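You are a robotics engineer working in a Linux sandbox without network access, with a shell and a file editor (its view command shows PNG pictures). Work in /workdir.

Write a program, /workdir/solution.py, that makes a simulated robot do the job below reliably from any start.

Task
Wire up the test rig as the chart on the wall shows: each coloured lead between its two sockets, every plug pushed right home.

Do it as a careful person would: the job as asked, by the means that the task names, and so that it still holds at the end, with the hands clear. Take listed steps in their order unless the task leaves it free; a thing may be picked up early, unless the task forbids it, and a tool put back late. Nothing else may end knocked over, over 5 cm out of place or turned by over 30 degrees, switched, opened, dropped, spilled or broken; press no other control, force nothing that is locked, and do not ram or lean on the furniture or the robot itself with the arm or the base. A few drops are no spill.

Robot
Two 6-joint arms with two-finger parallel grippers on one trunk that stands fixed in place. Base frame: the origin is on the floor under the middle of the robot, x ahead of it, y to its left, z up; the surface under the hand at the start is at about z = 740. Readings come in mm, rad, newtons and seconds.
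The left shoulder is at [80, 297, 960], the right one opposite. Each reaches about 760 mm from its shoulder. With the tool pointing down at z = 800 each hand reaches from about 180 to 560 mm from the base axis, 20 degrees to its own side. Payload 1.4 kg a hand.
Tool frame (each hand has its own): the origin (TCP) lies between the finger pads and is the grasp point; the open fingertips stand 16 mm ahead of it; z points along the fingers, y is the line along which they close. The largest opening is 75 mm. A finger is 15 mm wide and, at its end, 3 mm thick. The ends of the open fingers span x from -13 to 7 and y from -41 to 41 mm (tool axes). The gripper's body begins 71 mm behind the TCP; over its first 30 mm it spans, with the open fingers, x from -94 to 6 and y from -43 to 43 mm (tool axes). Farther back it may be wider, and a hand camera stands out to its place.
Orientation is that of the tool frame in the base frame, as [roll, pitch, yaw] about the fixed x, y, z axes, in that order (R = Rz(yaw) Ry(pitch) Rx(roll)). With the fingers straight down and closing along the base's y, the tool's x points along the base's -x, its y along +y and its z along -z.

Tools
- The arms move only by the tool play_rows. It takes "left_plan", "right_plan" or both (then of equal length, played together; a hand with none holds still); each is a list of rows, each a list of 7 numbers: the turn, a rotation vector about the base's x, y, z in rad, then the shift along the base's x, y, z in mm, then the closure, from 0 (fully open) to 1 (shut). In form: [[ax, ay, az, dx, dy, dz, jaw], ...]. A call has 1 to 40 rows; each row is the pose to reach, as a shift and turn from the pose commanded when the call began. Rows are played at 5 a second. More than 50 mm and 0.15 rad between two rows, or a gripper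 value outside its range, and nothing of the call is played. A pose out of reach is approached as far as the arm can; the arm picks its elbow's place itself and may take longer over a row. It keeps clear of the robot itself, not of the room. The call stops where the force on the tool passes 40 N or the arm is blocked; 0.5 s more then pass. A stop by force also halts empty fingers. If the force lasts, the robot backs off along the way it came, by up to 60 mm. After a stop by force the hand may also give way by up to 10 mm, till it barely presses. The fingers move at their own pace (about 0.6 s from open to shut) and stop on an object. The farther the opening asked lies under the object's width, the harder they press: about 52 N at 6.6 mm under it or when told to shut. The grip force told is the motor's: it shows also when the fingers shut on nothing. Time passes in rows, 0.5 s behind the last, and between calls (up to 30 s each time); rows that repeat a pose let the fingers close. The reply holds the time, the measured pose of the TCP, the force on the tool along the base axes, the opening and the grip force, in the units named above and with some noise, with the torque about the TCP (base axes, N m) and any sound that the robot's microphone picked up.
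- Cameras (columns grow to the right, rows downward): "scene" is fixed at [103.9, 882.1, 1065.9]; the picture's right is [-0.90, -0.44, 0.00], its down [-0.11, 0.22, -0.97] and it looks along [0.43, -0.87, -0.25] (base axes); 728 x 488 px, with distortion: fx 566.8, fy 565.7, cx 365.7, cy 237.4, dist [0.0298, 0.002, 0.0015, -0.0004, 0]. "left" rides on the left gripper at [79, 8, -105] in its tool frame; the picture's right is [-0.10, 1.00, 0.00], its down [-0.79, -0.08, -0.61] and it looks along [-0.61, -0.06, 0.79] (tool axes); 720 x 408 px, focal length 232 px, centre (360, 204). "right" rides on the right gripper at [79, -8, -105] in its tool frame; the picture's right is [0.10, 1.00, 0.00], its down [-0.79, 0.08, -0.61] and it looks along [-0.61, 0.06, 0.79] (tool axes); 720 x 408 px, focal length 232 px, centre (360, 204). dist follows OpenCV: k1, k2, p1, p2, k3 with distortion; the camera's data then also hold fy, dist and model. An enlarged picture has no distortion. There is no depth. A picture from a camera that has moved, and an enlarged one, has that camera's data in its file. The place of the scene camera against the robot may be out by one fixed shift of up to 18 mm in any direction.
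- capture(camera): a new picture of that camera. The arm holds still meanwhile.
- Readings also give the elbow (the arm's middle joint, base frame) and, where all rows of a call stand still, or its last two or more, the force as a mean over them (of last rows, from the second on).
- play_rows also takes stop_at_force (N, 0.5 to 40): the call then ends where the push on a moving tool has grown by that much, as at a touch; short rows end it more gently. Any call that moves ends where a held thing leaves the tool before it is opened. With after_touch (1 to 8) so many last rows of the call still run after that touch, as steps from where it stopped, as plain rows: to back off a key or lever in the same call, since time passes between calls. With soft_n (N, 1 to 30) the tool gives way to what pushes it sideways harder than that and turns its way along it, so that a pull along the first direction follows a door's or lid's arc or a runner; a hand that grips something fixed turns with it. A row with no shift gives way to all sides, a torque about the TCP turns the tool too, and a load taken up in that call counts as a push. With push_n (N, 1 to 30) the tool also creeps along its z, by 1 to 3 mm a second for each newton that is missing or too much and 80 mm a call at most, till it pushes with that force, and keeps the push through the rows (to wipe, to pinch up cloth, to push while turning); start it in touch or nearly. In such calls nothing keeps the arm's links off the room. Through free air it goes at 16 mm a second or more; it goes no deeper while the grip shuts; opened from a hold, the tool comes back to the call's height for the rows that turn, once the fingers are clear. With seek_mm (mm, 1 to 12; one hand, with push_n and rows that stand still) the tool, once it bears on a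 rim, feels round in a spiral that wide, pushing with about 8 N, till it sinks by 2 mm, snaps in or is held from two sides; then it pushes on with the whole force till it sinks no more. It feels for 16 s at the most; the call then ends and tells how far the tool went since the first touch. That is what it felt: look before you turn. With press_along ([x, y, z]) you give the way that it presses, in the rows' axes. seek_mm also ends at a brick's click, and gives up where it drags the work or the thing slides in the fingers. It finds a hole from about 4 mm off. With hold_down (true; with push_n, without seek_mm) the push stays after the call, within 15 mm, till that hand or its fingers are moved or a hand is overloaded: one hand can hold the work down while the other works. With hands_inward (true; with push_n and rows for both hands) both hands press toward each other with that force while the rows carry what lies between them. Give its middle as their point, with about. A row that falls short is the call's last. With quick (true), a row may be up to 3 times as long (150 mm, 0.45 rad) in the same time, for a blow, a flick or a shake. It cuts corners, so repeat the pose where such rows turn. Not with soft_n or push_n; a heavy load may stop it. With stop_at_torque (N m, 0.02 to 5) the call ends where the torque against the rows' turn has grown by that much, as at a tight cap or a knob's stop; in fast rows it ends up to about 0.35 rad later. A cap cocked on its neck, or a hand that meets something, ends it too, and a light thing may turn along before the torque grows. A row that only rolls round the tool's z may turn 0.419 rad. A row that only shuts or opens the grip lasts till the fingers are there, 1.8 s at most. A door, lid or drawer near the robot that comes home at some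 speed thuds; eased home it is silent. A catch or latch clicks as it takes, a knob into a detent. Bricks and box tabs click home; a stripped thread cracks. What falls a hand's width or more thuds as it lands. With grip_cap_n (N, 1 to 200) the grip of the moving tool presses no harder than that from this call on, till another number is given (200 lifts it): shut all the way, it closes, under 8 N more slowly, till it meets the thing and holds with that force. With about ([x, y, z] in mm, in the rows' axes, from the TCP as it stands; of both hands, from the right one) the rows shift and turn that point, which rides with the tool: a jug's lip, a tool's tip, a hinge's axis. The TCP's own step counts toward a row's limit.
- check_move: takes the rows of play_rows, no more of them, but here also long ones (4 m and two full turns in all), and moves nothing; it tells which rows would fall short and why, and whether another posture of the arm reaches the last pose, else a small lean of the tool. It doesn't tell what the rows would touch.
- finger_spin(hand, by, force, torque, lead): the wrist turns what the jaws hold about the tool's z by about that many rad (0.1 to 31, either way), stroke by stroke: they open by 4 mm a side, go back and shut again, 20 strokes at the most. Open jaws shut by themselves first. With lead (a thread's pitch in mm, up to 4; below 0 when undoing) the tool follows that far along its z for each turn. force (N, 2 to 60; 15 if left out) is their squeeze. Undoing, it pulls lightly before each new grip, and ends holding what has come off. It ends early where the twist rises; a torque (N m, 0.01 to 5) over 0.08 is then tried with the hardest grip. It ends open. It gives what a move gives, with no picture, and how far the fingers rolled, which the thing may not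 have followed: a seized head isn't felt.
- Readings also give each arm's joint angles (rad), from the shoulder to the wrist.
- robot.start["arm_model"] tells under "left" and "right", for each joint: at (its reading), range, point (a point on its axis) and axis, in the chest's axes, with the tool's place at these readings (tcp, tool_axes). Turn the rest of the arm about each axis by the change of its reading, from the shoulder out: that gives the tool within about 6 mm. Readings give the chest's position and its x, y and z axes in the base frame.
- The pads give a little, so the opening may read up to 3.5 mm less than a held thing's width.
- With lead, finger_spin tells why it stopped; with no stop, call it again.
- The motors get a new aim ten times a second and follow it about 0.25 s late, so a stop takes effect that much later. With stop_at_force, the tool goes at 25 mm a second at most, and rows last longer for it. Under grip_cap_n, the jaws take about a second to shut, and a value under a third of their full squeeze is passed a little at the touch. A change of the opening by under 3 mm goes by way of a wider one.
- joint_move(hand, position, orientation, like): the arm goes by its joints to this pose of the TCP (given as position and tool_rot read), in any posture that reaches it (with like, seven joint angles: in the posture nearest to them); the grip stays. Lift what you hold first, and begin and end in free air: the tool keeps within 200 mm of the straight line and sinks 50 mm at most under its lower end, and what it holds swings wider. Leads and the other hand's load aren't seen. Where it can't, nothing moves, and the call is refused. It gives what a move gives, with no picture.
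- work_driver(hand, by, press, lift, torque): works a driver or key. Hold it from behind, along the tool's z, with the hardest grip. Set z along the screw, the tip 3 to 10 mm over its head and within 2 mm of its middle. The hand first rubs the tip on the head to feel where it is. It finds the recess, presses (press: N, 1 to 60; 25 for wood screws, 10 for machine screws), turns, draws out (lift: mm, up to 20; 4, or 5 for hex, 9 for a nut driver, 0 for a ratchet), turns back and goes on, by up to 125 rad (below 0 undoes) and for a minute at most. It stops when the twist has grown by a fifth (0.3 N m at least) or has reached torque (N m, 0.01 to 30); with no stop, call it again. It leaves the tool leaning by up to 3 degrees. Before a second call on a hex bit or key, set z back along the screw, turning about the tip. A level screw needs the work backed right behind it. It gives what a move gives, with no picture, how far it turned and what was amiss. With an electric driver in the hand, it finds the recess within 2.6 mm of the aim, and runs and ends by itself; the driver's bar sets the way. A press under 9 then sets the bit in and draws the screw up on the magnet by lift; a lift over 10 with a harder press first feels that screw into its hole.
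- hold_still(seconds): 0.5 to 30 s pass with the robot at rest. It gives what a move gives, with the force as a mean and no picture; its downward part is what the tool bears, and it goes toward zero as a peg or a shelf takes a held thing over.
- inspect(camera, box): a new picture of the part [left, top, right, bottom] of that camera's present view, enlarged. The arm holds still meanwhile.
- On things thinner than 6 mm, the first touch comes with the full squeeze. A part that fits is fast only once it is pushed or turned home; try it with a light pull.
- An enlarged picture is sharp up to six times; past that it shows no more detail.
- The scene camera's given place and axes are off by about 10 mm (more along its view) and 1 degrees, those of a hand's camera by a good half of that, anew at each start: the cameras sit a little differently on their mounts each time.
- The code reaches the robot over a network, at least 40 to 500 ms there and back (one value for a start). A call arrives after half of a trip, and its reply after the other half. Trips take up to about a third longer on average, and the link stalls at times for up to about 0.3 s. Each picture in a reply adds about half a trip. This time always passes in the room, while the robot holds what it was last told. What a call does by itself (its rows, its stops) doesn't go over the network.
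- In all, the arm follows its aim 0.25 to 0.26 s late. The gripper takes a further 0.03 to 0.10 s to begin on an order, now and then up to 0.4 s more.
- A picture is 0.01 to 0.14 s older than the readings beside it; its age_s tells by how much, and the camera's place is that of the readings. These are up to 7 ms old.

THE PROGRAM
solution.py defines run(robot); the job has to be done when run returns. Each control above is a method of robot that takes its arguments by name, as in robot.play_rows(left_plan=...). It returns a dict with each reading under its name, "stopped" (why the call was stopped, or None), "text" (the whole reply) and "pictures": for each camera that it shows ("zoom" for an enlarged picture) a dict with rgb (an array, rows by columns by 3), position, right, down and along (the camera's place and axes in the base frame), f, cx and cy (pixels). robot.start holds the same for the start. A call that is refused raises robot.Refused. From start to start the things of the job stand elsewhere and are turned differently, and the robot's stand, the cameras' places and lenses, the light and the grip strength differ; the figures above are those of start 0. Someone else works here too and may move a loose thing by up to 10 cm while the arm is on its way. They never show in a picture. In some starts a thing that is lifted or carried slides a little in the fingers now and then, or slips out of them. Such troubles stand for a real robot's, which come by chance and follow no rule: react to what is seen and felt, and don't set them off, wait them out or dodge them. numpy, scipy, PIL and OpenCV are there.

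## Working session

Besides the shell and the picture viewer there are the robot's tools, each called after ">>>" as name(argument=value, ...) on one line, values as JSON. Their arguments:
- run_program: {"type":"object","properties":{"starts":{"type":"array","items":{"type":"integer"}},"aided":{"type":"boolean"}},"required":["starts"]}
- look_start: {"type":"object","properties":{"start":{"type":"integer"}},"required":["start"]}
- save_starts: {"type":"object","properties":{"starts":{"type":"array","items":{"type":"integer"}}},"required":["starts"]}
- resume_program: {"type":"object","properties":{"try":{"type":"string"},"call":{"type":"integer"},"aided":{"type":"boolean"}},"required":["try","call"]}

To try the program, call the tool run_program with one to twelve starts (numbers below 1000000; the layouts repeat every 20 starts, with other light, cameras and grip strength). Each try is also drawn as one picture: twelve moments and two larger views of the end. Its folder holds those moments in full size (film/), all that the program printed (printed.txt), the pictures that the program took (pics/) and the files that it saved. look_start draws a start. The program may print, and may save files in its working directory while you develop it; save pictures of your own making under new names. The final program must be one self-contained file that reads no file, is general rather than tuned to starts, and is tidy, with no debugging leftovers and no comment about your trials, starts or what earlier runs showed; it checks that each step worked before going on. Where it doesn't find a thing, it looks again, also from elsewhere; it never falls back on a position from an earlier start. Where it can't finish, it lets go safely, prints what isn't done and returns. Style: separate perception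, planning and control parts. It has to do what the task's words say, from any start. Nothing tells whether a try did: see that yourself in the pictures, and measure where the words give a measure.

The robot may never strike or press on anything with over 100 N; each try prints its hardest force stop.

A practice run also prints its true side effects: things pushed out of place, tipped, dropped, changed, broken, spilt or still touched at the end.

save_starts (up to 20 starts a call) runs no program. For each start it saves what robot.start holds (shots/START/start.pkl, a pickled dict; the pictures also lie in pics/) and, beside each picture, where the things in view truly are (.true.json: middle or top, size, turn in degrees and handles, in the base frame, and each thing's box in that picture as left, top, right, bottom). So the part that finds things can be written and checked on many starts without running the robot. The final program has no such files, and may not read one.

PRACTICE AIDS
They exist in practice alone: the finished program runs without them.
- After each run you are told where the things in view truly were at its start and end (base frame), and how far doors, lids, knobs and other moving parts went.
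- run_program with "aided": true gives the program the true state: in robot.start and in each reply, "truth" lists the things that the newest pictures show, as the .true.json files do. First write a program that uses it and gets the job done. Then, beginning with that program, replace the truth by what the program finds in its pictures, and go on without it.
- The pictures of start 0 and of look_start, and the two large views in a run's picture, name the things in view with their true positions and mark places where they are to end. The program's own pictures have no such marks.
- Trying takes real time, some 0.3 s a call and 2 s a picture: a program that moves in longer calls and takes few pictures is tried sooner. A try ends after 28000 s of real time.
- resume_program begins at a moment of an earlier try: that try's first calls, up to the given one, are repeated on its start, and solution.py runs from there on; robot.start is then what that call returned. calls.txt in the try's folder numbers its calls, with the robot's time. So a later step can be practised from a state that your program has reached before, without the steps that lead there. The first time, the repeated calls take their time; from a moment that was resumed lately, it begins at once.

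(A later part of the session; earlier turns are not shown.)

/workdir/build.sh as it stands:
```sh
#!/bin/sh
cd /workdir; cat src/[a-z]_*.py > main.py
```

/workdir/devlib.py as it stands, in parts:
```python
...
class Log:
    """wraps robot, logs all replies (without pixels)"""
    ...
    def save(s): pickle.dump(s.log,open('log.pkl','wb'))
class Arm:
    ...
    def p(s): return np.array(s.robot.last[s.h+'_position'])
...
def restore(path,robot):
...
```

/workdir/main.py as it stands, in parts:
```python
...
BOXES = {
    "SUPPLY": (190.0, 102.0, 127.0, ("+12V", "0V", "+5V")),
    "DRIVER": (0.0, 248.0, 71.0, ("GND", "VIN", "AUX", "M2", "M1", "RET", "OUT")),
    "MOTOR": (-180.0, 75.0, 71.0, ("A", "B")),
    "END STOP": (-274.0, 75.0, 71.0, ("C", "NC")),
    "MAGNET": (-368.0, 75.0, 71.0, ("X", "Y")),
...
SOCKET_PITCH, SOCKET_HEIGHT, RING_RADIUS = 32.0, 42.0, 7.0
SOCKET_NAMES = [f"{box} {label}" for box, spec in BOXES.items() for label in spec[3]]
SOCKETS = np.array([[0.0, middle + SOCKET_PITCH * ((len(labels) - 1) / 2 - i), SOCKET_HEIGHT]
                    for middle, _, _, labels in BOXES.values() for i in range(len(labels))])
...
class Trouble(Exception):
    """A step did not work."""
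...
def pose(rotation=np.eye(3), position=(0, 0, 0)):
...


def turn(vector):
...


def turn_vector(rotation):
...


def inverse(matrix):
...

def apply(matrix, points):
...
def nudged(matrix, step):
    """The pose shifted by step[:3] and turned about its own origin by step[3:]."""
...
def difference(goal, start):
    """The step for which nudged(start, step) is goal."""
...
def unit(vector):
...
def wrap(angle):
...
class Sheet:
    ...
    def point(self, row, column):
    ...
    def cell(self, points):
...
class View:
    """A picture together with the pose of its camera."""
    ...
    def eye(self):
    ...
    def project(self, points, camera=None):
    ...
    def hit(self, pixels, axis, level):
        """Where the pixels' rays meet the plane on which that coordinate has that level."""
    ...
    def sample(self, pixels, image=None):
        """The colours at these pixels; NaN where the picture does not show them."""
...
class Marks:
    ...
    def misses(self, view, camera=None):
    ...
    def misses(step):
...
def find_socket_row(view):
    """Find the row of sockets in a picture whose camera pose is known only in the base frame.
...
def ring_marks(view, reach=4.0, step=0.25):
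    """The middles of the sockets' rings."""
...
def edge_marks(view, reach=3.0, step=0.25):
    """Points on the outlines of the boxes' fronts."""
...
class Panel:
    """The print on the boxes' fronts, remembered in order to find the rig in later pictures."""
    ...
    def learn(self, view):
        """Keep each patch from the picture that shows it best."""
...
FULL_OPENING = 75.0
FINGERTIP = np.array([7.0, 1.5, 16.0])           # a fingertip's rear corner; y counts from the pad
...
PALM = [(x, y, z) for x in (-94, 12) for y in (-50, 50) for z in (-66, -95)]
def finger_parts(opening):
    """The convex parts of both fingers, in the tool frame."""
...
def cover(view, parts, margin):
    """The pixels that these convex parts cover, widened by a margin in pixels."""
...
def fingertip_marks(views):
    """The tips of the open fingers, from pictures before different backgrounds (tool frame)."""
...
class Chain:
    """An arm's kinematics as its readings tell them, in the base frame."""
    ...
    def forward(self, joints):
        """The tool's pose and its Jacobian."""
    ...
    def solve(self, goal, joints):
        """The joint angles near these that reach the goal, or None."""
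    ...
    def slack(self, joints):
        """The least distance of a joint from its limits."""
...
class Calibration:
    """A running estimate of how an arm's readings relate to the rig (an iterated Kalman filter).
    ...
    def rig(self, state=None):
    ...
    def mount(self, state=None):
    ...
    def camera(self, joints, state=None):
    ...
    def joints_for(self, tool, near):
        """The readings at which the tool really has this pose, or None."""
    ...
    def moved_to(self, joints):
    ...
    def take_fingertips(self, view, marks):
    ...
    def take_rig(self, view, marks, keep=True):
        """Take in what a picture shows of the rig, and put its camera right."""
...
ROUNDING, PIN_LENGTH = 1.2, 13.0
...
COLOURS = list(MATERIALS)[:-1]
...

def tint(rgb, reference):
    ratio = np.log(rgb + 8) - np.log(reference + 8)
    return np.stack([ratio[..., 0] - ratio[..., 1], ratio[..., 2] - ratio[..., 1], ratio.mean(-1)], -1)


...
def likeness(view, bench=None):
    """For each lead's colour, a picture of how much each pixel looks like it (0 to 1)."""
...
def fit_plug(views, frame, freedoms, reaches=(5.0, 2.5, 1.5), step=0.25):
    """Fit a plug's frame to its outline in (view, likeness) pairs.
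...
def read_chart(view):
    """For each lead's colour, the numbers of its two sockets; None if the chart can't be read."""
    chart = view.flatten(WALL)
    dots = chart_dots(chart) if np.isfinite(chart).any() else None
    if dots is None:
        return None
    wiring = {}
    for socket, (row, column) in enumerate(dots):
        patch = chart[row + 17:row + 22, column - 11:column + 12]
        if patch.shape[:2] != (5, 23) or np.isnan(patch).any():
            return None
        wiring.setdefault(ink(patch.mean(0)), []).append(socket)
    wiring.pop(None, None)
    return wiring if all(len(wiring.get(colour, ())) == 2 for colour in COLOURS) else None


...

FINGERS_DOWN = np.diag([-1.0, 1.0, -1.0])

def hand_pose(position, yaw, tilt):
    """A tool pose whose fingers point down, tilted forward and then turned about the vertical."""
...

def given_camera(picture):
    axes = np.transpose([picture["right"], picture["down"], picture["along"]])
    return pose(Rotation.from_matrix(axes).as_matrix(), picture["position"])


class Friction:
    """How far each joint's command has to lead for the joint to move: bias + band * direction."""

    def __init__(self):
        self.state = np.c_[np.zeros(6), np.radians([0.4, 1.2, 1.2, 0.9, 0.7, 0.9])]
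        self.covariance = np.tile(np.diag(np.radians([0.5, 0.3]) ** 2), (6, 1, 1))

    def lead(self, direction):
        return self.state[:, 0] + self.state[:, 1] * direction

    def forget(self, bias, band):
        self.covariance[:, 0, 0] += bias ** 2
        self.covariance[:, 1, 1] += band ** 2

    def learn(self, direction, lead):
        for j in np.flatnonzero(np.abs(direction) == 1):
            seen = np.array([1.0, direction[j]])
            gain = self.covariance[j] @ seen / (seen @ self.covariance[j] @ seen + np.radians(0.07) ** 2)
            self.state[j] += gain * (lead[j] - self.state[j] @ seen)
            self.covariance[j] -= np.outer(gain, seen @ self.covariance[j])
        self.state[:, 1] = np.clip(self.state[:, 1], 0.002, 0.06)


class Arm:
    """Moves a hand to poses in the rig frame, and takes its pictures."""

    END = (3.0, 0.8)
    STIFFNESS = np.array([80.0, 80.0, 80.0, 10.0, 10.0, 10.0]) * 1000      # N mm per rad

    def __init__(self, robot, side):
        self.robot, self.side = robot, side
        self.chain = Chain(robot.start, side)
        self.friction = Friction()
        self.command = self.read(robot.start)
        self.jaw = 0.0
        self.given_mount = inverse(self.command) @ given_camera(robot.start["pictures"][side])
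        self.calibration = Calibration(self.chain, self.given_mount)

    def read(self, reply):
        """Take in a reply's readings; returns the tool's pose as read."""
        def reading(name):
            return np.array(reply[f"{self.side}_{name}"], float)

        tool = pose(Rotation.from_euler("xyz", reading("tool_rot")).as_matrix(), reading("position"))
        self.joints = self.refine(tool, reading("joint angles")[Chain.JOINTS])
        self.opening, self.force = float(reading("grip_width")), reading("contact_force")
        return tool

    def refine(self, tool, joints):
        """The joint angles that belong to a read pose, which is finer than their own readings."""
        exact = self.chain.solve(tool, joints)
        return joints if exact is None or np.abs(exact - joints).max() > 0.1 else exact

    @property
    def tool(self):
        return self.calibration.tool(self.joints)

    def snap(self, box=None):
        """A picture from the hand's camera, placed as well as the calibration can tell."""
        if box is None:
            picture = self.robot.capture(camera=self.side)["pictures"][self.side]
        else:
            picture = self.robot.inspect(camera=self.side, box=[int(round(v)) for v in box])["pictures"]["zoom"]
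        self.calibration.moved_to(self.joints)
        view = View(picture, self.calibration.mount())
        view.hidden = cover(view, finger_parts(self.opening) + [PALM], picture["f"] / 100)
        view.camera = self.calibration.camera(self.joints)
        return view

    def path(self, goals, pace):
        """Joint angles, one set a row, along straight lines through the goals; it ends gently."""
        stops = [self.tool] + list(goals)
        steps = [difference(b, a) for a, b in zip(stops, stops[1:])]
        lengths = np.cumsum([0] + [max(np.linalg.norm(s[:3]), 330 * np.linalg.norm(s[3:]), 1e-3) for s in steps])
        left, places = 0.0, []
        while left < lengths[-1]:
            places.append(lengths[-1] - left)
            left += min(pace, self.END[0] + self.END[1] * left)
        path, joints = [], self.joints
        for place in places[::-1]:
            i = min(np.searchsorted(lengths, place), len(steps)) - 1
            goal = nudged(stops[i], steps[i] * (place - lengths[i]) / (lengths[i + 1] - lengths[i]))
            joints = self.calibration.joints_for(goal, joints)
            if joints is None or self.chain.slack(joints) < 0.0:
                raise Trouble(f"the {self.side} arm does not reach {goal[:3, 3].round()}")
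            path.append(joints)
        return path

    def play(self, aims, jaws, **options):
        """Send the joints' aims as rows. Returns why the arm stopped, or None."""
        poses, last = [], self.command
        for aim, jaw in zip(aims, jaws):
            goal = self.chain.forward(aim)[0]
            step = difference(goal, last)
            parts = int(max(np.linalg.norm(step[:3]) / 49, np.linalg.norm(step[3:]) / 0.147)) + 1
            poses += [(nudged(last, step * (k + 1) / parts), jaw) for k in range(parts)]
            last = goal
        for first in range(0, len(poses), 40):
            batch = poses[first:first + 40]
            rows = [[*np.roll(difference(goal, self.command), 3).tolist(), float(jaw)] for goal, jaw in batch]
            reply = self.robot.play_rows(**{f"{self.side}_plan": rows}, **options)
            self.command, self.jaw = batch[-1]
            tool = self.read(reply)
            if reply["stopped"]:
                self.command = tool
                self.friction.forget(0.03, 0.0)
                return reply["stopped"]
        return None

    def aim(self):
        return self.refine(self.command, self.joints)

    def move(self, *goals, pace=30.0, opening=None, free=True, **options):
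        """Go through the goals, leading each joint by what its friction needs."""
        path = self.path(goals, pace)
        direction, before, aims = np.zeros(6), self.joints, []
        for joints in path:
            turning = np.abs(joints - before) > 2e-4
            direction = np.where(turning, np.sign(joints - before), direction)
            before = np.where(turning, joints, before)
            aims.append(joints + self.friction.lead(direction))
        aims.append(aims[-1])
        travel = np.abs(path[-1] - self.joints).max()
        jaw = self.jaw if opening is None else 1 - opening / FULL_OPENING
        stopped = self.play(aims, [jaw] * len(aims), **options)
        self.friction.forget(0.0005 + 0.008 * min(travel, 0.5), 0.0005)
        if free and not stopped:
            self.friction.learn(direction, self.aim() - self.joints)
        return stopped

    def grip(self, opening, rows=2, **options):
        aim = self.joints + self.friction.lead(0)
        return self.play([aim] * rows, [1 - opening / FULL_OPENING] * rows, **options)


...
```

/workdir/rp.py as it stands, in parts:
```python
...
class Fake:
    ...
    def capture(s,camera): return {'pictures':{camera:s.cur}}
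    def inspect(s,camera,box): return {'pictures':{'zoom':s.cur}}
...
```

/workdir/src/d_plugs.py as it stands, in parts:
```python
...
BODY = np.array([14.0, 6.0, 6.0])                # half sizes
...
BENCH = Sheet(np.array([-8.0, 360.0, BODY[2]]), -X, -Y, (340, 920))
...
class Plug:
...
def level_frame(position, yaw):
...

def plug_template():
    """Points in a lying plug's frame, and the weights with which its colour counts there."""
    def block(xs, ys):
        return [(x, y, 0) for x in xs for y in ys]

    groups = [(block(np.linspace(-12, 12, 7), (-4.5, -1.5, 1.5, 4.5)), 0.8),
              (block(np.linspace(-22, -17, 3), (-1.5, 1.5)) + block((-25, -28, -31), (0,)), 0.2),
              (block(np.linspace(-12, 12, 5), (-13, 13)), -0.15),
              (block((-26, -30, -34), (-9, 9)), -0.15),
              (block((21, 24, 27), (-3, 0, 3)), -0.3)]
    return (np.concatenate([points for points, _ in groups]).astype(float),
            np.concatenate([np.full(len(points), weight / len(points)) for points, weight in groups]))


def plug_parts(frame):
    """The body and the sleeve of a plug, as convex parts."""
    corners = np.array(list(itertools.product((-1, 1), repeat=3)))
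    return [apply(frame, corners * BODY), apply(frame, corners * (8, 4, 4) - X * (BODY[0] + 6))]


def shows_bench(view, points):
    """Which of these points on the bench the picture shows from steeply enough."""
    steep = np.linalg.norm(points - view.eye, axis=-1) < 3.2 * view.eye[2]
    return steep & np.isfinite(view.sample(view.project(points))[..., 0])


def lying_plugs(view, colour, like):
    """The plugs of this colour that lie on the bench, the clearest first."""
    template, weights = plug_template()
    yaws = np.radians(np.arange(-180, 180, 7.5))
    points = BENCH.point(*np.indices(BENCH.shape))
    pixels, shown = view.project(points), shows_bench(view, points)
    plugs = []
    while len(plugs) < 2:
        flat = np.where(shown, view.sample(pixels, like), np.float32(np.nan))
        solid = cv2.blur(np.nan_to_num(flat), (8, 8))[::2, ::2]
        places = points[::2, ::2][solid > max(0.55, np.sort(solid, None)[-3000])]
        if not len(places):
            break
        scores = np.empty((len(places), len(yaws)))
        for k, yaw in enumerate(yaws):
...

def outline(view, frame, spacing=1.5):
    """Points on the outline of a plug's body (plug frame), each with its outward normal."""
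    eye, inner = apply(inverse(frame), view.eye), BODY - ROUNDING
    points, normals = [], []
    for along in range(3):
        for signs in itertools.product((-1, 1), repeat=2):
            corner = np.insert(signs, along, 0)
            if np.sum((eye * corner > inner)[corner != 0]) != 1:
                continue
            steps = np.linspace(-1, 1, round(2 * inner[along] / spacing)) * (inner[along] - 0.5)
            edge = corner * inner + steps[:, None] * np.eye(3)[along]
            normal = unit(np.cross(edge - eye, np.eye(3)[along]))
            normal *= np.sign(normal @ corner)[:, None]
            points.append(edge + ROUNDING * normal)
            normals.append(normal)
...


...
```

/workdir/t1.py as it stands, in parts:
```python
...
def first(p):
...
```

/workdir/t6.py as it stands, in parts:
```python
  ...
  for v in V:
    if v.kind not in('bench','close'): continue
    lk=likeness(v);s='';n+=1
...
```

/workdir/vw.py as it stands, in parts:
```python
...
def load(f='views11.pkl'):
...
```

```bash
cd /workdir && python - <<'EOF'
s=open('src/d_plugs.py').read()
a=s.index('def plug_template(');b=s.index('def outline(')
s=s[:a]+'''def plug_template():
    """Points in a lying plug's frame, their way out of the plug, and how its colour counts there."""
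    groups = [(np.linspace(-12, 12, 7), (-4.5, -1.5, 1.5, 4.5), (0, 0), 0.8),
              ((-17, -19.5, -22), (-1.5, 1.5), (0, 0), 0.12),
              ((-25, -28, -31), (0,), (0, 0), 0.08),
              ((17, 20, 23), (-4, 0, 4), (1, 0), -0.3)]
    for side in (-1, 1):
        groups += [(np.linspace(-12, 12, 5), (9 * side,), (0, side), -0.1),
                   ((-20, -24, -28), (7.5 * side,), (-1, 0.3 * side), -0.07)]
    rows = [(x, y, 0, *out, 0, weight / len(xs) / len(ys)) for xs, ys, out, weight in groups for x in xs for y in ys]
    return np.split(np.array(rows, float), [3, 6], axis=1)


def plug_parts(frame):
    """The body and the sleeve of a plug, as convex parts."""
    corners = np.array(list(itertools.product((-1, 1), repeat=3)))
    return [apply(frame, corners * BODY), apply(frame, corners * (8, 4, 4) - X * (BODY[0] + 6))]


def shows_bench(view, points):
    """Which of these points on the bench the picture shows from steeply enough."""
    steep = np.linalg.norm(points - view.eye, axis=-1) < 2.7 * view.eye[2]
    return steep & np.isfinite(view.sample(view.project(points))[..., 0])


def on_bench(flat, points, unknown):
    """Look up points in a picture that lies on the bench."""
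    cells = BENCH.cell(points)[..., ::-1].astype(np.float32)
    values = cv2.remap(flat, cells, None, cv2.INTER_LINEAR, borderValue=np.nan)
    return np.where(np.isnan(values), unknown, values)


def cable_cue(flat, frame):
    """How much more clearly a cable runs on behind a plug than before it (-1 to 1)."""
    fan = np.array([[(x, y * x / 4, 0) for y in np.linspace(-1, 1, 15)] for x in (32, 36, 40, 44)])
    behind, before = (on_bench(flat, apply(frame, fan * way), 0.0).max(1).mean() for way in (-1, 1))
    return behind - before


def lying_plugs(view, colour, like):
    """The plugs of this colour that lie on the bench, the clearest first."""
    template, outward, weights = plug_template()
    yaws = np.radians(np.arange(-180, 180, 7.5))
    points = BENCH.point(*np.indices(BENCH.shape))
    pixels, shown = view.project(points), shows_bench(view, points)
    plugs = []
    while len(plugs) < 2:
        flat = np.where(shown, view.sample(pixels, like), np.float32(np.nan))
        solid = cv2.blur(np.nan_to_num(flat), (8, 8))[::2, ::2]
        places = points[::2, ::2][solid > max(0.55, np.sort(solid, None)[-3000])]
        if not len(places):
            break
        smear = (places - view.eye) * [1, 1, 0] * BODY[2] / view.eye[2]
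        scores = np.empty((len(places), len(yaws)))
        for k, yaw in enumerate(yaws):
            rotation = turn(Z * yaw).T
            aside = np.sign(smear @ (outward @ rotation).T)[..., None] * smear[:, None]
            scores[:, k] = on_bench(flat, places[:, None] + template @ rotation + aside, 0.4) @ weights[:, 0]
        i, k = np.unravel_index(scores.argmax(), scores.shape)
        if scores[i, k] < 0.5:
            break
        near = np.linalg.norm(places - places[i], axis=1) < 15
        reverse = scores * np.outer(near, np.cos(yaws - yaws[k]) < -0.8)
        both = [Plug(colour, level_frame(places[i], yaws[k]), scores[i, k])
                for i, k in ((i, k), np.unravel_index(reverse.argmax(), scores.shape))]
        plugs.append(max(both, key=lambda plug: plug.score + 0.2 * cable_cue(flat, plug.frame)))
        like = np.where(cover(view, plug_parts(plugs[-1].frame), view.lens[0, 0] / 200), np.float32(0), like)
    return plugs


'''+s[b:]
open('src/d_plugs.py','w').write(s)
s=open('t6.py').read()
s=s.replace("if v.kind not in('bench','close'): continue","if v.kind not in('bench','close') or (v.run in('31','33') and v.side=='left'): continue").replace("d>20","d>24")
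open('t6.py','w').write(s)
EOF
./build.sh; python t6.py
```

```text
21 close l [-192.   64.   96.] black [-94. -78.] 0.62 d10 a-35 | 
23 bench l [-261.  132.  288.] white [-80.   6.] 0.76 d25 a-2 | 
23 close l [-253.  -86.  156.] green [-58. 138.] 0.90 d24 a-158 | 
23 close l [-210.  -18.  160.] orange [-102. -170.] 0.64 d13 a-30 | 
23 close l [-196.  139.  162.] black [-100. -110.] 0.56 d11 a105 | 
26 close l [-303. -111.   86.] white [-158.   22.] 0.53 d92 a-169 | white [-144.  -18.] 0.47 d71 a11 | 
27 close l [-260.  -21.   98.] orange [-190. -204.] 0.50 d128 a-179 | 
27 close r [-212. -220.   85.] black [-122.  -74.] 0.80 d16 a38 | 
28 close l [-220. -212.   91.] white [-96. -24.] 0.51 d20 a-27 | black [-120.  -68.] 0.81 d13 a28 | 
28 close l [-266.  -36.   84.] red [-86.  72.] 0.55 d25 a-7 | orange [-202. -198.] 0.54 d136 a-176 | orange [ -96. -154.] 0.47 d31 a4 | 
28 close l [-208.  111.   95.] black [-142.  -98.] 0.63 d29 a163 | 
31 bench r [-265. -336.  288.] green [-44. 252.] 0.75 d14 a32 | 
31 close r [-269. -149.   93.] black [-64. -68.] 0.60 d25 a4 | 
33 bench r [-273. -344.  283.] green [-98. 200.] 0.75 d12 a44 | 
34 close l [-253.  -62.   86.] white [-112.   44.] 0.63 d81 a-164 | orange [-102. -210.] 0.57 d29 a7 | 
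347 [0.63480231 0.69389772 0.80628509 0.85168637] 0.805452103310443
```

```bash
cd /workdir && cat an6.py | head -30; cat > an7.py <<'EOF'
from main import *
import pickle
np.set_printoptions(precision=2,suppress=True,linewidth=200)
st=pickle.load(open('shots/0/start.pkl','rb'))
ch=Chain(st,'left')
for x,y,z,yaw in ((520,0,794,0),(520,-40,794,0),(520,-70,794,0),(520,-90,794,0),(460,-100,758,0),(460,-100,855,0),(400,-120,758,0),(400,-140,855,0),(300,0,758,0),(300,250,758,0),(260,300,758,0),(260,100,758,0),(520,460,794,0),(450,300,758,80),(450,300,758,-80),(250,480,960,0)):
    q=ch.solve(hand_pose((x,y,z),np.radians(yaw),np.radians(40)),ch.home);print(x,y,z,yaw,q,None if q is None else round(ch.slack(q),2))
EOF
python an7.py
```

```text
import pickle
from main import *
st=pickle.load(open('shots/0/start.pkl','rb'));ch=Chain(st,'left');print(np.degrees(ch.limits).round().T)
def ok(p,yaw,tilt):
    g=hand_pose(p,np.radians(yaw),np.radians(tilt))
    q0=np.array([np.arctan2(p[1]-297,p[0]-80),.5,1.8,.3,1.57,0]);q0[0]=q0[0]*np.sign(ch.axes[0][2])
    q=ch.solve(g,q0)
    return '.' if q is None else '#' if ch.slack(q)>.05 else str(np.argmin(np.minimum(q-ch.limits[:,0],ch.limits[:,1]-q))+1)
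ys=range(600,-261,-40)
for group in (((757,0,40),(792,0,40),(900,0,40),(935,0,5)),((757,40,40),(757,-40,40),(757,80,40),(757,-80,40)),((757,0,0),(757,90,0),(757,-90,0),(757,0,20)),((935,0,20),(900,0,10),(900,-20,10),(830,0,40))):
    print('    '+''.join(f'{str(g):26}' for g in group))
    for x in range(520,179,-40):
        print(x,*[''.join(ok((x,y,z),yaw,t)+('|' if y==0 else '') for y in ys)+'  ' for z,yaw,t in group])
520 0 794 0 [0.66 0.89 1.4  0.27 1.98 0.54] 1.13
520 -40 794 0 [0.72 0.99 1.19 0.39 2.01 0.59] 1.07
520 -70 794 0 [0.76 1.09 0.99 0.51 2.03 0.63] 0.96
520 -90 794 0 [0.79 1.18 0.82 0.61 2.04 0.66] 0.78
460 -100 758 0 [0.89 1.08 1.16 0.41 2.09 0.75] 0.98
460 -100 855 0 [0.89 0.94 1.03 0.68 2.09 0.75] 0.85
400 -120 758 0 [1.   1.02 1.28 0.42 2.14 0.88] 0.96
400 -140 855 0 [1.03 0.95 0.99 0.78 2.15 0.9 ] 0.75
300 0 758 0 [1.06 0.57 2.16 0.03 2.17 0.94] 0.89
300 250 758 0 [ 0.29  0.21  2.96 -0.71  1.76  0.23] 0.09
260 300 758 0 [ 0.    0.13  3.15 -0.84  1.57  0.  ] -0.1
260 100 758 0 [ 1.01  0.32  2.64 -0.24  2.14  0.88] 0.42
520 460 794 0 [-0.39  0.65  1.86 -0.03  1.32 -0.31] 1.2
450 300 758 80 [0.19 0.74 1.8  0.61 2.27 1.59] 0.47
450 300 758 -80 [-0.19  0.74  1.81  0.61  0.87 -1.59] 0.47
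250 480 960 0 [-0.99 -0.34  2.25  0.8   1.   -0.87] 0.74
```

```bash
cd /workdir && git init -q 2>/dev/null; printf 'runs\nshots\n*.pkl\nv\n__pycache__\npics\nstart0\n' > .gitignore; git add -A >/dev/null 2>&1; git -c user.name=a -c user.email=a@b commit -qm before 2>/dev/null
python - <<'EOF'
s=open('src/f_arm.py').read()
a=s.index('FINGERS_DOWN = ');b=s.index('def given_camera')
s=s[:a]+s[b:]
a=s.index('class Arm:')
s=s[:a]+'''class Arm:
    """Moves a hand to poses in the rig frame, and takes its pictures."""

    STIFFNESS = np.array([80.0, 80.0, 80.0, 10.0, 10.0, 10.0]) * 1000      # N mm per rad

    def __init__(self, robot, side):
        self.robot, self.side = robot, side
        self.outward = 1 if side == "left" else -1
        self.chain = Chain(robot.start, side)
        self.friction = Friction()
        self.command, self.command_known = self.read(robot.start), True
        self.jaw = 0.0
        self.whole_picture = robot.start["pictures"][side]
        self.calibration = Calibration(self.chain, inverse(self.command) @ given_camera(self.whole_picture))

    def read(self, reply):
        """Take in a reply's readings; returns the tool's pose as read."""
        def reading(name):
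            return np.array(reply[f"{self.side}_{name}"], float)

        tool = pose(Rotation.from_euler("xyz", reading("tool_rot")).as_matrix(), reading("position"))
        coarse = reading("joint angles")[Chain.JOINTS]
        fine = self.chain.solve(tool, coarse)
        self.joints = coarse if fine is None or np.abs(fine - coarse).max() > 0.1 else fine
        self.opening = float(reading("grip_width"))
        return tool

    @property
    def tool(self):
        return self.calibration.tool(self.joints)

    def from_base(self, tool):
        return inverse(self.calibration.rig()) @ tool

    def reaches(self, *goals):
        """Whether the hand can work at all these poses."""
        joints = self.chain.home
        for goal in goals:
            joints = self.calibration.joints_for(goal, joints)
            if joints is None or self.chain.slack(joints) < 0.08 or joints[2] < 0.8:
                return False
        return True

    def snap(self, box=None):
        """A picture from the hand's camera, placed as well as the calibration can tell."""
        if box is None:
            picture = self.robot.capture(camera=self.side)["pictures"][self.side]
        else:
            picture = self.robot.inspect(camera=self.side, box=[int(round(v)) for v in box])["pictures"]["zoom"]
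        self.calibration.moved_to(self.joints)
        view = View(picture, self.calibration.mount())
        view.hidden = cover(view, finger_parts(self.opening) + [PALM], picture["f"] / 100)
        view.camera = self.calibration.camera(self.joints)
        return view

    def zoom(self, points, width):
        """An enlarged picture, so many pixels wide or more, of where these points should be."""
        view = View(self.whole_picture, self.calibration.camera(self.joints))
        size, pixels = np.array(view.rgb.shape[1::-1]), view.project(np.reshape(points, (-1, 3)))
        half = size / 2 * min(1.0, max(width / size[0], *np.ptp(pixels, axis=0) / size))
        middle = np.clip((pixels.min(0) + pixels.max(0)) / 2, half, size - half)
        return self.snap([*middle - half, *middle + half])

    def joint_path(self, poses):
        path = [self.joints]
        for goal in poses:
            joints = self.calibration.joints_for(goal, path[-1])
            if joints is not None and self.chain.slack(joints) > 0:
                path.append(joints)
            elif goal is poses[-1]:
                raise Trouble(f"the {self.side} arm does not reach {goal[:3, 3].round()}")
        return path[1:]

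    def lead(self, path):
        """The aims that make the joints follow a path despite friction, and their last directions."""
        direction, before, aims = np.zeros(6), self.joints, []
        for joints in path:
            turning = np.abs(joints - before) > 2e-4
            direction = np.where(turning, np.sign(joints - before), direction)
            before = np.where(turning, joints, before)
            aims.append(joints + self.friction.lead(direction))
        return aims, direction

    def play(self, aims, opening=None, **options):
        """Send the joints' aims as rows. Returns whether all of them were played."""
        self.jaw = self.jaw if opening is None else 1 - opening / FULL_OPENING
        poses = [self.command]
        for aim in aims:
            last = poses[-1]
            step = difference(self.chain.forward(aim)[0], last)
            parts = int(max(np.linalg.norm(step[:3]) / 49, np.linalg.norm(step[3:]) / 0.147)) + 1
            poses += [nudged(last, step * (k + 1) / parts) for k in range(parts)]
        for first in range(1, len(poses), 40):
            batch = poses[first:first + 40]
            rows = [[*np.roll(difference(goal, self.command), 3).tolist(), float(self.jaw)] for goal in batch]
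            reply = self.robot.play_rows(**{f"{self.side}_plan": rows}, **options)
            self.command, tool = batch[-1], self.read(reply)
            if reply["stopped"] or "out of reach" in reply["text"]:
                self.command, self.command_known = tool, False
                return False
        return True

    def move(self, *goals, pace=40.0, opening=None, touching=False):
        """Go through the goals along straight lines, `pace` mm a row, and end gently."""
        path = self.joint_path(eased_line([self.tool, *goals], pace))
        aims, direction = self.lead(path)
        travel = np.abs(path[-1] - self.joints).max()
        if not self.play(aims + aims[-1:], opening):
            raise Trouble(f"the {self.side} arm was stopped on its way")
        self.friction.forget(0.0005 + 0.008 * min(travel, 0.5), 0.0005)
        if touching:
            return
        if self.command_known:
            self.friction.learn(direction, aims[-1] - self.joints)
        else:
            self.command = self.chain.forward(self.joints + self.friction.lead(direction))[0]
            self.command_known = True
            self.friction.forget(0.004, 0.0)

    def settle(self, goal, point, tolerance, **options):
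        """Move to a goal, and again until a point that rides with the tool is in place."""
        for _ in range(3):
            self.move(goal, **options)
            if np.abs(apply(self.tool, point) - apply(goal, point)).max() < tolerance:
                break

    def push(self, poses, forces, point):
        """Follow the poses, one a row, while a point that rides with the tool pushes along x.

        Each joint's aim leads by what its share of the force bends it, so the wrist keeps its angle.
        """
        path = self.joint_path(poses)
        aims, _ = self.lead(path)
        for aim, joints, force in zip(aims, path, forces):
            tool, jacobian = self.chain.forward(joints)
            along = force * self.calibration.rig()[:3, 0]
            aim += jacobian.T @ np.r_[along, np.cross(tool[:3, :3] @ point, along)] / self.STIFFNESS
        return self.play(aims)

    def grip(self, opening):
        """Open or shut the fingers, with the joints at ease."""
        self.play([self.joints + self.friction.lead(0)] * 3, opening)


'''
s=s.replace('''class Friction:''','''def eased_line(stops, pace):
    """Poses along straight lines through the stops, at most `pace` apart and closer near the ends."""
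    steps = [difference(b, a) for a, b in zip(stops, stops[1:])]
    lengths = np.cumsum([0] + [max(np.linalg.norm(s[:3]), 330 * np.linalg.norm(s[3:]), 1e-3) for s in steps])
    left, poses = 0.0, []
    while left < lengths[-1]:
        place = lengths[-1] - left
        i = min(np.searchsorted(lengths, place), len(steps)) - 1
        poses.append(nudged(stops[i], steps[i] * (place - lengths[i]) / (lengths[i + 1] - lengths[i])))
        left += min(pace, 3.0 + 0.8 * left, 10.0 + 0.4 * place)
    return poses[::-1]


class Friction:''')
open('src/h_arm.py','w').write(s)
import os;os.remove('src/f_arm.py');os.remove('src/g_job.py')
EOF
cat > src/g_plan.py <<'EOF'
# ----------------------------------------------------------------------------------------------
# Planning
# ----------------------------------------------------------------------------------------------

FINGERS_DOWN = np.diag([-1.0, 1.0, -1.0])
TILT = np.radians(40.0)                          # the fingers lean forward, so the palm clears the boxes
PICK_OPENING = 24.0
TRAVEL_HEIGHT, HOVER_HEIGHT = 115.0, 65.0
PIN_TIP = X * (BODY[0] + PIN_LENGTH)
CAMERA_HOUSING = [(x, y, z) for x in (60, 105) for y in (-30, 30) for z in (-90, -130)]


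def hand_pose(position, yaw, tilt):
    """A tool pose whose fingers point down, tilted forward and then turned about the vertical."""
    return pose(turn(Z * yaw) @ turn(-Y * tilt) @ FINGERS_DOWN, position)


def shifted(matrix, shift):
    return pose(matrix[:3, :3], matrix[:3, 3] + shift)


def at_height(matrix, height):
    return shifted(matrix, Z * (height - matrix[2, 3]))


def in_socket(socket, gap=0.0):
    """The frame of a plug on a socket's axis, that far from home."""
    return pose(position=SOCKETS[socket] - X * (BODY[0] + gap))


def grasp(tilt, reverse=False):
    """The tool's pose in a plug's frame, with the fingertips level with the plug's underside."""
    back = 7.0 + FINGERTIP[2] * np.sin(tilt)
    height = FINGERTIP[2] * np.cos(tilt) + FINGERTIP[0] * abs(np.sin(tilt)) + 0.8 - BODY[2]
    return level_frame((0, 0, 0), np.pi * reverse) @ hand_pose((-back, 0, height), 0, tilt)


def hand_points():
    corners = [np.array(part, float) for part in finger_parts(PICK_OPENING) + [PALM, CAMERA_HOUSING]]
    return np.concatenate([((part + part[:, None]) / 2).reshape(-1, 3) for part in corners])


def clear_of_rig(tool, plugged=()):
    """Whether the hand keeps clear of the bench, the boxes with their knobs and these sockets' plugs."""
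    x, y, z = apply(tool, hand_points()).T
    hits = z < -2
    for middle, width, top, _ in BOXES.values():
        hits |= (np.abs(y - middle) < width / 2 + 5) & (((x > -5) & (z < top + 5)) | ((x > 10) & (z < 110)))
    for socket in plugged:
        hits |= (x > -40) & (np.abs(y - SOCKETS[socket, 1]) < 8) & (np.abs(z - SOCKET_HEIGHT) < 8)
    return not hits.any()


def can_pick(arm, frame, hold, plugged):
    tool = frame @ hold
    return clear_of_rig(tool, plugged) and arm.reaches(tool, at_height(tool, TRAVEL_HEIGHT))


def can_insert(arm, socket, hold):
    tool = in_socket(socket) @ hold
    return clear_of_rig(tool) and arm.reaches(shifted(tool, 10 * X), at_height(shifted(tool, -30 * X), TRAVEL_HEIGHT))


def strain(arm, frame):
    """How far an arm has to reach across, to prefer the nearer arm."""
    return max(0.0, 100.0 - arm.outward * apply(arm.calibration.rig(), frame[:3, 3])[1])


@dataclass
class Errand:
    """An arm takes a plug with a hold and brings it to a socket, or else to a spot on the bench."""
    arm: object
    plug: Plug
    hold: np.ndarray
    socket: int = None
    spot: np.ndarray = None


def direct_errand(arms, plug, socket, plugged):
    """How one arm can bring the plug to the socket, or None."""
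    for tilt in np.radians([40.0, 32.0, 24.0]):
        hold = grasp(tilt)
        able = [arm for arm in arms if can_insert(arm, socket, hold) and can_pick(arm, plug.frame, hold, plugged)]
        if able:
            arm = min(able, key=lambda arm: strain(arm, plug.frame) + strain(arm, in_socket(socket)))
            return Errand(arm, plug, hold, socket)
    return None


def clutter(litter, frame):
    """How much lies on the bench where a plug and the fingers round it would be."""
    area = np.array([[(x, y, 0) for x in np.arange(-30, 29, 3) for y in np.arange(-18, 19, 3)]], float)
    return on_bench(litter, apply(frame, area), 0.15).mean()


def relay_errand(arms, plug, socket, plugged, litter):
    """How an arm can lay the plug down where it is easier to bring to the socket, or None."""
    hold = grasp(TILT)
    finisher = min(arms, key=lambda arm: strain(arm, in_socket(socket)))
    spots = [level_frame((x, y, BODY[2]), yaw) for x in np.arange(-60, -241, -20) for y in np.arange(-440, 300, 10)
             for yaw in np.radians([0, -25, 25, -50, 50, -100, 100])]
    costs = [clutter(litter, spot) * 1500 + 60 * abs(Plug("", spot).yaw) + strain(finisher, spot)
             + 0.3 * np.linalg.norm(spot[:3, 3] - plug.place) for spot in spots]
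    takes = [(arm, grasp(tilt, reverse)) for reverse in (False, True) for tilt in np.radians([40.0, 25.0, 10.0])
             for arm in arms if can_pick(arm, plug.frame, grasp(tilt, reverse), plugged)]
    second_best = None
    for i in np.argsort(costs)[:600]:
        for arm, take in takes:
            if can_pick(arm, spots[i], take, plugged):
                errand = Errand(arm, plug, take, spot=spots[i])
                if can_pick(finisher, spots[i], hold, plugged):
                    return errand
                second_best = second_best or errand
    return second_best


def next_socket(plugs, sockets):
    """The plug and the socket that are nearest to each other."""
    return min(itertools.product(plugs, sockets), key=lambda pair: abs(pair[0].place[1] - SOCKETS[pair[1], 1]))


def lead_order(wiring, lying):
    """The order in which finished leads come to lie over the fewest plugs that are still to be taken."""
    def covered(first, second):
        ys = SOCKETS[wiring[first], 1]
        return sum(np.clip(min(plug.place[1] - ys.min(), ys.max() - plug.place[1]) / 40 + 1, 0, 1)
                   for plug in lying[second])

    costs = {pair: covered(*pair) for pair in itertools.permutations(wiring, 2)}
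    return min(itertools.permutations(wiring),
               key=lambda order: sum(costs[pair] for pair in itertools.combinations(order, 2)))


EOF
cat > src/k_job.py <<'EOF'
# ----------------------------------------------------------------------------------------------
# Control: getting to know the place
# ----------------------------------------------------------------------------------------------

def calibrate_camera(arm):
    """Find how the hand's camera sits on its mount, from the fingertips before unlike backgrounds."""
    views = []
    for x, y, z, tilt in ((300, 280, 950, 0), (400, 240, 930, 55), (330, 200, 930, -5), (380, 330, 980, 70),
                          (300, 380, 900, 10)):
        arm.move(arm.from_base(hand_pose((x, y * arm.outward, z), 0, np.radians(tilt))), opening=FULL_OPENING)
        view = arm.snap((240, 130, 480, 266))
        view.camera, view.hidden[:] = arm.calibration.given_mount, False
        views.append(view)
        marks = fingertip_marks(views) if len(views) > 1 else None
        if marks:
            arm.calibration.take_fingertips(view, marks)
            return
    raise Trouble(f"the {arm.side} camera does not show its fingertips")


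def locate(arm, view, panel, keep=True):
    """Put a picture's camera right by the print on the rig. Returns whether that worked."""
    expected = view.camera
    for reach in (15.0, 3.0):
        marks = panel.marks(view, reach)
        if len(marks.points) < 8:
            view.camera = expected
            return False
        arm.calibration.take_rig(view, marks, keep and reach < 5)
    return True


def locate_by_shape(arm, view, panel):
    """Fit a picture's camera to the rings and edges; if they fit, remember the print."""
    arm.calibration.take_rig(view, ring_marks(view), keep=False)
    rings = ring_marks(view)
    marks = rings + edge_marks(view)
    arm.calibration.take_rig(view, marks, keep=False)
    shown = np.isfinite(view.sample(view.project(SOCKETS[:, None] + np.outer((-14, 0, 14), Y)))).all((1, 2)).sum()
    if (np.abs(rings.misses(view)) < 3).sum() / 2 < max(5, 0.85 * shown):
        return False
    arm.calibration.take_rig(view, marks)
    panel.learn(view)
    return True


def find_rig(arm, panel, middle):
    """Find the rig, looking first from before this y of the base frame."""
    calibration = arm.calibration
    for x, aside, z, tilt in ((370, 0, 890, 32), (350, -80, 870, 36), (330, 70, 900, 30), (400, -40, 850, 38)):
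        arm.move(arm.from_base(hand_pose((x, middle + aside * arm.outward, z), 0, np.radians(tilt))))
        view, state = arm.snap(), calibration.state.copy()
        view.camera = calibration.rig() @ view.camera
        marks = find_socket_row(view)
        if marks:
            calibration.state[1] = np.median(view.hit(marks.pixels, 0, state[0])[:, 1] - marks.points[:, 1])
            calibration.take_rig(view, marks, keep=False)
            if locate_by_shape(arm, view, panel):
                return
        calibration.state = state
    raise Trouble(f"the {arm.side} camera does not find the rig")


def survey(arm, panel, middle):
    """Calibrate an arm on the rig, and learn the print on its half from close by."""
    calibrate_camera(arm)
    find_rig(arm, panel, middle)
    for y, z in ((170, 110), (0, 80)) if arm.outward > 0 else ((-340, 110), (-200, 80)):
        arm.move(within_reach(arm, hand_pose((-90, y, z), 0, np.radians(36))))
        view = arm.snap()
        locate(arm, view, panel, keep=False)
        locate_by_shape(arm, view, panel)


def within_reach(arm, goal):
    """The goal, moved toward the arm's own side and away from its shoulder as far as need be."""
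    for shift in sorted(itertools.product(range(0, 121, 30), range(0, 400, 20)), key=np.linalg.norm):
        moved = shifted(goal, [shift[0], shift[1] * arm.outward, 0])
        if arm.reaches(moved) and clear_of_rig(moved):
            return moved
    raise Trouble(f"the {arm.side} arm does not get near {goal[:3, 3].round()}")


# ----------------------------------------------------------------------------------------------
# Control: the job
# ----------------------------------------------------------------------------------------------

class Job:
    def __init__(self, robot):
        self.arms = [Arm(robot, side) for side in ("left", "right")]
        self.busy = None                         # the one arm that is over the bench
        self.panel = Panel()
        self.wiring = {}                         # colour -> its two sockets
        self.plugged = set()                     # sockets whose plugs were seen to be home
        self.lying = {colour: [] for colour in COLOURS}
        self.litter = np.full(BENCH.shape, np.nan, np.float32)

    def open_sockets(self, colour):
        return [socket for socket in self.wiring[colour] if socket not in self.plugged]

    # -- getting about --

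    def travel(self, arm, goal, opening=None):
        """Go to a goal by way of a height that clears all leads."""
        self.use(arm)
        here = arm.tool
        step = difference(goal, here)
        near = np.linalg.norm(step[:2]) < 40 and np.linalg.norm(step[3:]) < 0.5
        ways = [] if near else [at_height(end, TRAVEL_HEIGHT) for end in (here, goal) if end[2, 3] < TRAVEL_HEIGHT]
        arm.move(*ways, goal, opening=opening)

    def park(self, arm):
        rest = arm.from_base(hand_pose((260, 470 * arm.outward, 970), 0.6 * arm.outward, np.radians(15)))
        arm.move(shifted(at_height(arm.tool, max(arm.tool[2, 3], 180)), -30 * X), rest)

    def use(self, arm):
        if self.busy not in (None, arm):
            self.park(self.busy)
        self.busy = arm

    def nearest_arm(self, frame):
        return min(self.arms, key=lambda arm: strain(arm, frame))

    # -- looking --

    def look(self, arm):
        view = arm.snap()
        locate(arm, view, self.panel)
        return view

    def note(self, view, colours):
        """Bring up to date what is known of the bench."""
        likes = likeness(view)
        points = BENCH.point(*np.indices(BENCH.shape))
        seen = view.sample(view.project(points), sum(likes.values()))
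        self.litter = np.where(shows_bench(view, points), seen > 0.6, self.litter).astype(np.float32)
        for colour in colours:
            def whole(plug):
                return shows_bench(view, apply(plug.frame, np.outer((-24, 0, 18), X))).all()

            found = lying_plugs(view, colour, likes[colour])
            plugs = [plug for plug in found if whole(plug)] + [plug for plug in self.lying[colour] if not whole(plug)]
            plugs += [plug for plug in found if not whole(plug)]
            self.lying[colour] = []
            for plug in plugs:
                if all(np.linalg.norm(plug.place - other.place) > 20 for other in self.lying[colour]):
                    self.lying[colour].append(plug)
            del self.lying[colour][len(self.open_sockets(colour)):]
        return likes

    def overview(self, arm, x, y, colours):
        self.travel(arm, within_reach(arm, hand_pose((x, y, 190), 0, np.radians(10))), PICK_OPENING)
        self.note(self.look(arm), colours)

    def search(self, colour):
        """Look over the bench until a plug of this colour is found."""
        for x in (-150, -230, -90):
            ys = sorted((170, 0, -180, -360), key=lambda y: abs(y - self.busy.tool[1, 3]))
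            for y in ys:
                self.overview(self.nearest_arm(level_frame((x, y, 0), 0)), x, y, [colour])
                if self.lying[colour]:
                    return
        raise Trouble(f"no {colour} plug is to be seen")

    def read_wiring(self, arm):
        for x, y, z, tilt in ((-70, -40, 350, 70), (-120, 0, 370, 72), (-60, -80, 330, 78)):
            self.travel(arm, within_reach(arm, hand_pose((x, y, z), 0, np.radians(tilt))), PICK_OPENING)
            self.wiring = read_chart(arm.zoom([(140, 230, 350), (140, -380, 350)], 360))
            if self.wiring:
                return
        raise Trouble("the chart can't be read")

    # -- handling a plug --

    def pick(self, errand):
        """Take a close look at the plug and grasp it. Returns its frame in the tool's."""
        arm, plug, colour = errand.arm, errand.plug, errand.plug.colour
        self.travel(arm, at_height(plug.frame @ errand.hold, HOVER_HEIGHT), PICK_OPENING)
        self.note(self.look(arm), [colour])
        near = [seen for seen in self.lying[colour] if seen is not plug
                and np.linalg.norm(seen.place - plug.place) < 18 and abs(wrap(seen.yaw - plug.yaw)) < 0.4]
        if not near:
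            return None
        view = arm.zoom(near[0].place, 240)
        frame, share = fit_plug([(view, likeness(view)[colour])], near[0].frame, (5, 5, 1e-3, 1e-3, 1e-3, 0.2))
        goal = frame @ errand.hold
        arm.settle(shifted(goal, 15 * Z), FINGERTIP * Z, 1.5)
        arm.move(shifted(goal, -1.0 * Z), pace=5, touching=True)
        held = centred(inverse(arm.tool) @ frame)
        arm.grip(0)
        self.lying[colour].remove(near[0])
        if not 9.0 < arm.opening < 12.8:
            width = arm.opening
            self.release(arm)
            raise Trouble(f"the fingers shut to {width:.1f} mm on a {colour} plug")
        return held

    def release(self, arm):
        arm.grip(PICK_OPENING - 2)
        arm.move(shifted(arm.tool, 40 * Z), pace=15)

    def lay_down(self, arm, held, spot, colour):
        goal = spot @ inverse(held)
        self.travel(arm, shifted(goal, 15 * Z))
        arm.move(shifted(goal, 0.5 * Z), pace=5, touching=True)
        self.lying[colour].insert(0, Plug(colour, spot))
        self.release(arm)

    def measure_held(self, arm, held, colour):
        view = arm.zoom(apply(arm.tool @ held, np.zeros(3)), 160)
        return held

    def insert(self, arm, held, socket, colour):
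        self.travel(arm, in_socket(socket, PIN_LENGTH + 14) @ inverse(held))
        self.look(arm)
        if arm.opening < 8:
            raise Trouble(f"the {colour} plug slipped out of the fingers")
        held = self.measure_held(arm, held, colour)
        tip = apply(held, PIN_TIP)
        for dy, dz in [(0, 0), (0, 2), (0, -2), (2, 0), (-2, 0), (0, 4), (0, -4), (2, 2.5), (-2, -2.5), (-2, 2.5), (2, -2.5)]:
            def goal(gap):
                return shifted(in_socket(socket, gap), (0, dy, dz)) @ inverse(held)

            arm.settle(goal(PIN_LENGTH + 4), tip, 0.8, pace=8)
            gaps = PIN_LENGTH - np.array([-2.5, -1, 0.5, 2, 3.5, 5, 6, 6, 6, 6, 6])
            arm.push([goal(gap) for gap in gaps], [0, 0, 0, 2, 4, 6, 8, 8, 8, 4, 0], tip)
            if apply(arm.tool, tip)[0] > 3.0:
                break
        else:
            arm.move(goal(PIN_LENGTH + 14), pace=8)
            raise Trouble(f"the {colour} plug does not find {SOCKET_NAMES[socket]}")
        self.push_home(arm, held)
        self.release(arm)

    def push_home(self, arm, held):
        tip, start = apply(held, PIN_TIP), arm.tool
        rest = PIN_LENGTH - apply(start, tip)[0]
        forces = np.array([6, 11, 16, 20, 24, 27, 29, 29, 29, 20, 10, 0, 0])
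        arm.push([shifted(start, X * rest * min(1, (k + 1) / 6)) for k in range(len(forces))], forces, tip)

    def gap_at(self, arm, socket, colour):
        """Look at a socket from above. Returns how far its plug is from home, or None if it has none."""
        self.travel(arm, within_reach(arm, hand_pose((-55, SOCKETS[socket, 1], 110), 0, np.radians(22))))
        self.note(self.look(arm), [colour])
        view = arm.zoom(in_socket(socket)[:3, 3], 180)
        return 0.0

    def wire(self, colour):
        for _ in range(12):
            sockets = self.open_sockets(colour)
            if not sockets:
                return
            try:
                if not self.lying[colour]:
                    self.search(colour)
                plug, socket = next_socket(self.lying[colour], sockets)
                errand = (direct_errand(self.arms, plug, socket, self.plugged)
                          or relay_errand(self.arms, plug, socket, self.plugged, self.litter))
                if errand is None:
                    raise Trouble(f"no arm can take the {colour} plug")
                held = self.pick(errand)
                if held is None:
                    continue
                if errand.socket is None:
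                    self.lay_down(errand.arm, held, errand.spot, colour)
                    continue
                self.insert(errand.arm, held, socket, colour)
                self.plugged.add(socket)
                self.gap_at(errand.arm, socket, colour)
            except Trouble as trouble:
                print(trouble)
                if self.busy.jaw > 0.9:
                    self.release(self.busy)

    def prepare(self):
        left, right = self.arms
        self.use(left)
        survey(left, self.panel, 210)
        self.park(right)
        self.read_wiring(left)
        self.overview(left, -150, 90, COLOURS)
        self.use(right)
        survey(right, self.panel, min(-90, apply(left.calibration.rig(), (0, -220, 0))[1]))
        self.overview(right, -150, -250, COLOURS)

    def run(self):
        self.prepare()
        for colour in lead_order(self.wiring, self.lying):
            self.wire(colour)
        self.park(self.busy)


def run(robot):
    Job(robot).run()
EOF
python - <<'EOF'
s=open('/workdir/src/d_plugs.py').read()
s=s.replace('''def tint(''','''def centred(held):
    """A plug's frame in the tool's, once the pads have squared it and brought it to their middle."""
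    along = unit(held[:3, 0] * [1, 0, 1])
    across = Y * np.sign(held[1, 1])
    return pose(np.c_[along, across, np.cross(along, across)], held[:3, 3] * [1, 0, 1])


def tint(''')
open('/workdir/src/d_plugs.py','w').write(s)
EOF
cat > dev.py <<'EOF'
"""development wrapper: logs a trace, saves views and checkpoints"""
import sys,time,pickle,traceback,functools,io
sys.path.insert(0,'/workdir')
import numpy as np, main
from main import *
from devlib import Log,keep,restore
np.set_printoptions(precision=1,suppress=True,linewidth=200)
class Dev:
    def __init__(s,robot,offset=0):
        s.robot=Log(robot);s.robot.n=offset;s.views=[];s.stack=[];s.f=open('trace.txt','w');s.ck=0;s.t0=time.time();s.npic=0
        d=s
        def wrap_(cls,name,after=None,before=None,show=True):
            f=getattr(cls,name)
            @functools.wraps(f)
            def g(*a,**k):
                d.stack.append(name)
                if before: before(*a,**k)
                try: r=f(*a,**k)
                except Trouble as e:
                    if not getattr(e,'said',0): d.say('TROUBLE',e);e.said=1
                    raise
                finally: d.stack.pop()
                if after: after(r,*a,**k)
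                return r
            setattr(cls,name,g)
        s.wrap=wrap_
        def snapped(v,arm,box=None):
            d.views.append(dict(n=d.robot.n,view=v,stack=tuple(d.stack),side=arm.side,zoom=box is not None,arm=arm,tool=arm.tool,opening=arm.opening,info=dict(d.info),truth=d.robot.last.get('truth'),k=d.npic,rig=arm.calibration.rig(),mount=arm.calibration.mount()));d.npic+=1
            for e in d.views[-5:-4]: e['view']=d.slim(e['view'])
        s.info={}
        wrap_(Arm,'snap',snapped)
        def played(r,arm,*a,**k):
            if not r: d.say('STOP',d.robot.last['stopped'],d.robot.last['text'].split('time_s')[0][:200])
            snd=[l for l in d.robot.last['text'].split('\n') if 'sound' in l.lower() or 'heard' in l.lower()]
            if snd: d.say('SOUND',snd)
        wrap_(Arm,'play',played)
        def pushed(r,arm,poses,forces,point): d.say(' push',max(forces),'tip',apply(arm.tool,point)-[0,SOCKETS[d.info['socket'],1],42],'w',arm.opening,'F',np.array(d.robot.last[arm.side+'_contact_force']))
        def prepush(arm,poses,forces,point):
            if max(forces)<15: d.say(' before',apply(arm.tool,point)-[0,SOCKETS[d.info['socket'],1],42])
        wrap_(Arm,'push',pushed,prepush)
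        def prepick(job,e):
            d.info=dict(colour=e.plug.colour,socket=e.socket);d.say('PICK',e.arm.side,e.plug.colour,e.plug.place[:2],round(np.degrees(e.plug.yaw)),'->',e.socket if e.spot is None else (e.spot[:2,3],round(np.degrees(Plug('',e.spot).yaw))))
        def picked(r,job,e):
            d.info['held']=r;d.say(' held',None if r is None else (difference(r,inverse(e.hold))*[1,1,1,57,57,57]),'w',e.arm.opening)
        wrap_(Job,'pick',picked,prepick)
        def prewire(job,colour):
            d.ck+=1;keep_(job,f'ck{d.robot.n}');d.say('WIRE',colour)
        def keep_(job,name):
            class P(pickle.Pickler):
                def persistent_id(s,o): return 'robot' if o is d.robot else None
            with open(name+'.ck','wb') as f: P(f).dump(job)
        wrap_(Job,'wire',None,prewire)
        for n in 'insert measure_held gap_at overview lay_down read_wiring look push_home search'.split():
            if hasattr(Job,n): wrap_(Job,n)
        for n in ('locate','locate_by_shape'):
            wrap_(main,n,lambda r,*a,n=n,**k:r or d.say(' ',n,'FAILED',d.stack))
        wrap_(main,'fit_plug',lambda r,v,fr,*a,**k:d.say(' fit',d.stack[-1],(inverse(fr)@r[0])[:3,3],np.degrees(turn_vector((inverse(fr)@r[0])[:3,:3])),'share %.2f'%r[1]))
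        wrap_(main,'lead_order',lambda r,*a:d.say('ORDER',r,{c:[(int(p.place[0]),int(p.place[1])) for p in ps] for c,ps in a[1].items()}))
    def slim(s,v):
        return dict(camera=v.camera,lens=v.lens,hidden=np.packbits(v.hidden)) if not isinstance(v,dict) else v
    def say(s,*a): print(s.robot.n,'%.0fs'%s.robot.last['time_s'],*a,file=s.f,flush=True)
    def finish(s):
        for e in s.views: e['view']=s.slim(e['view']);e.pop('arm')
        pickle.dump(s.views,open('views.pkl','wb'));s.robot.save();s.say('END real %.0f'%(time.time()-s.t0))
def go(robot,body=None,ck=None,offset=0):
    d=Dev(robot,offset)
    try:
        job=Job(d.robot) if ck is None else restore(ck,d.robot)
        body(job,d) if body else job.run()
    except Exception: d.say(traceback.format_exc());print(traceback.format_exc()[-600:])
    finally: d.finish()
EOF
cat > solution.py <<'EOF'
import sys; sys.path.insert(0,'/workdir')
import dev
def run(robot): dev.go(robot)
EOF
./build.sh; python -c "import main"
```

```text
(no output)
```

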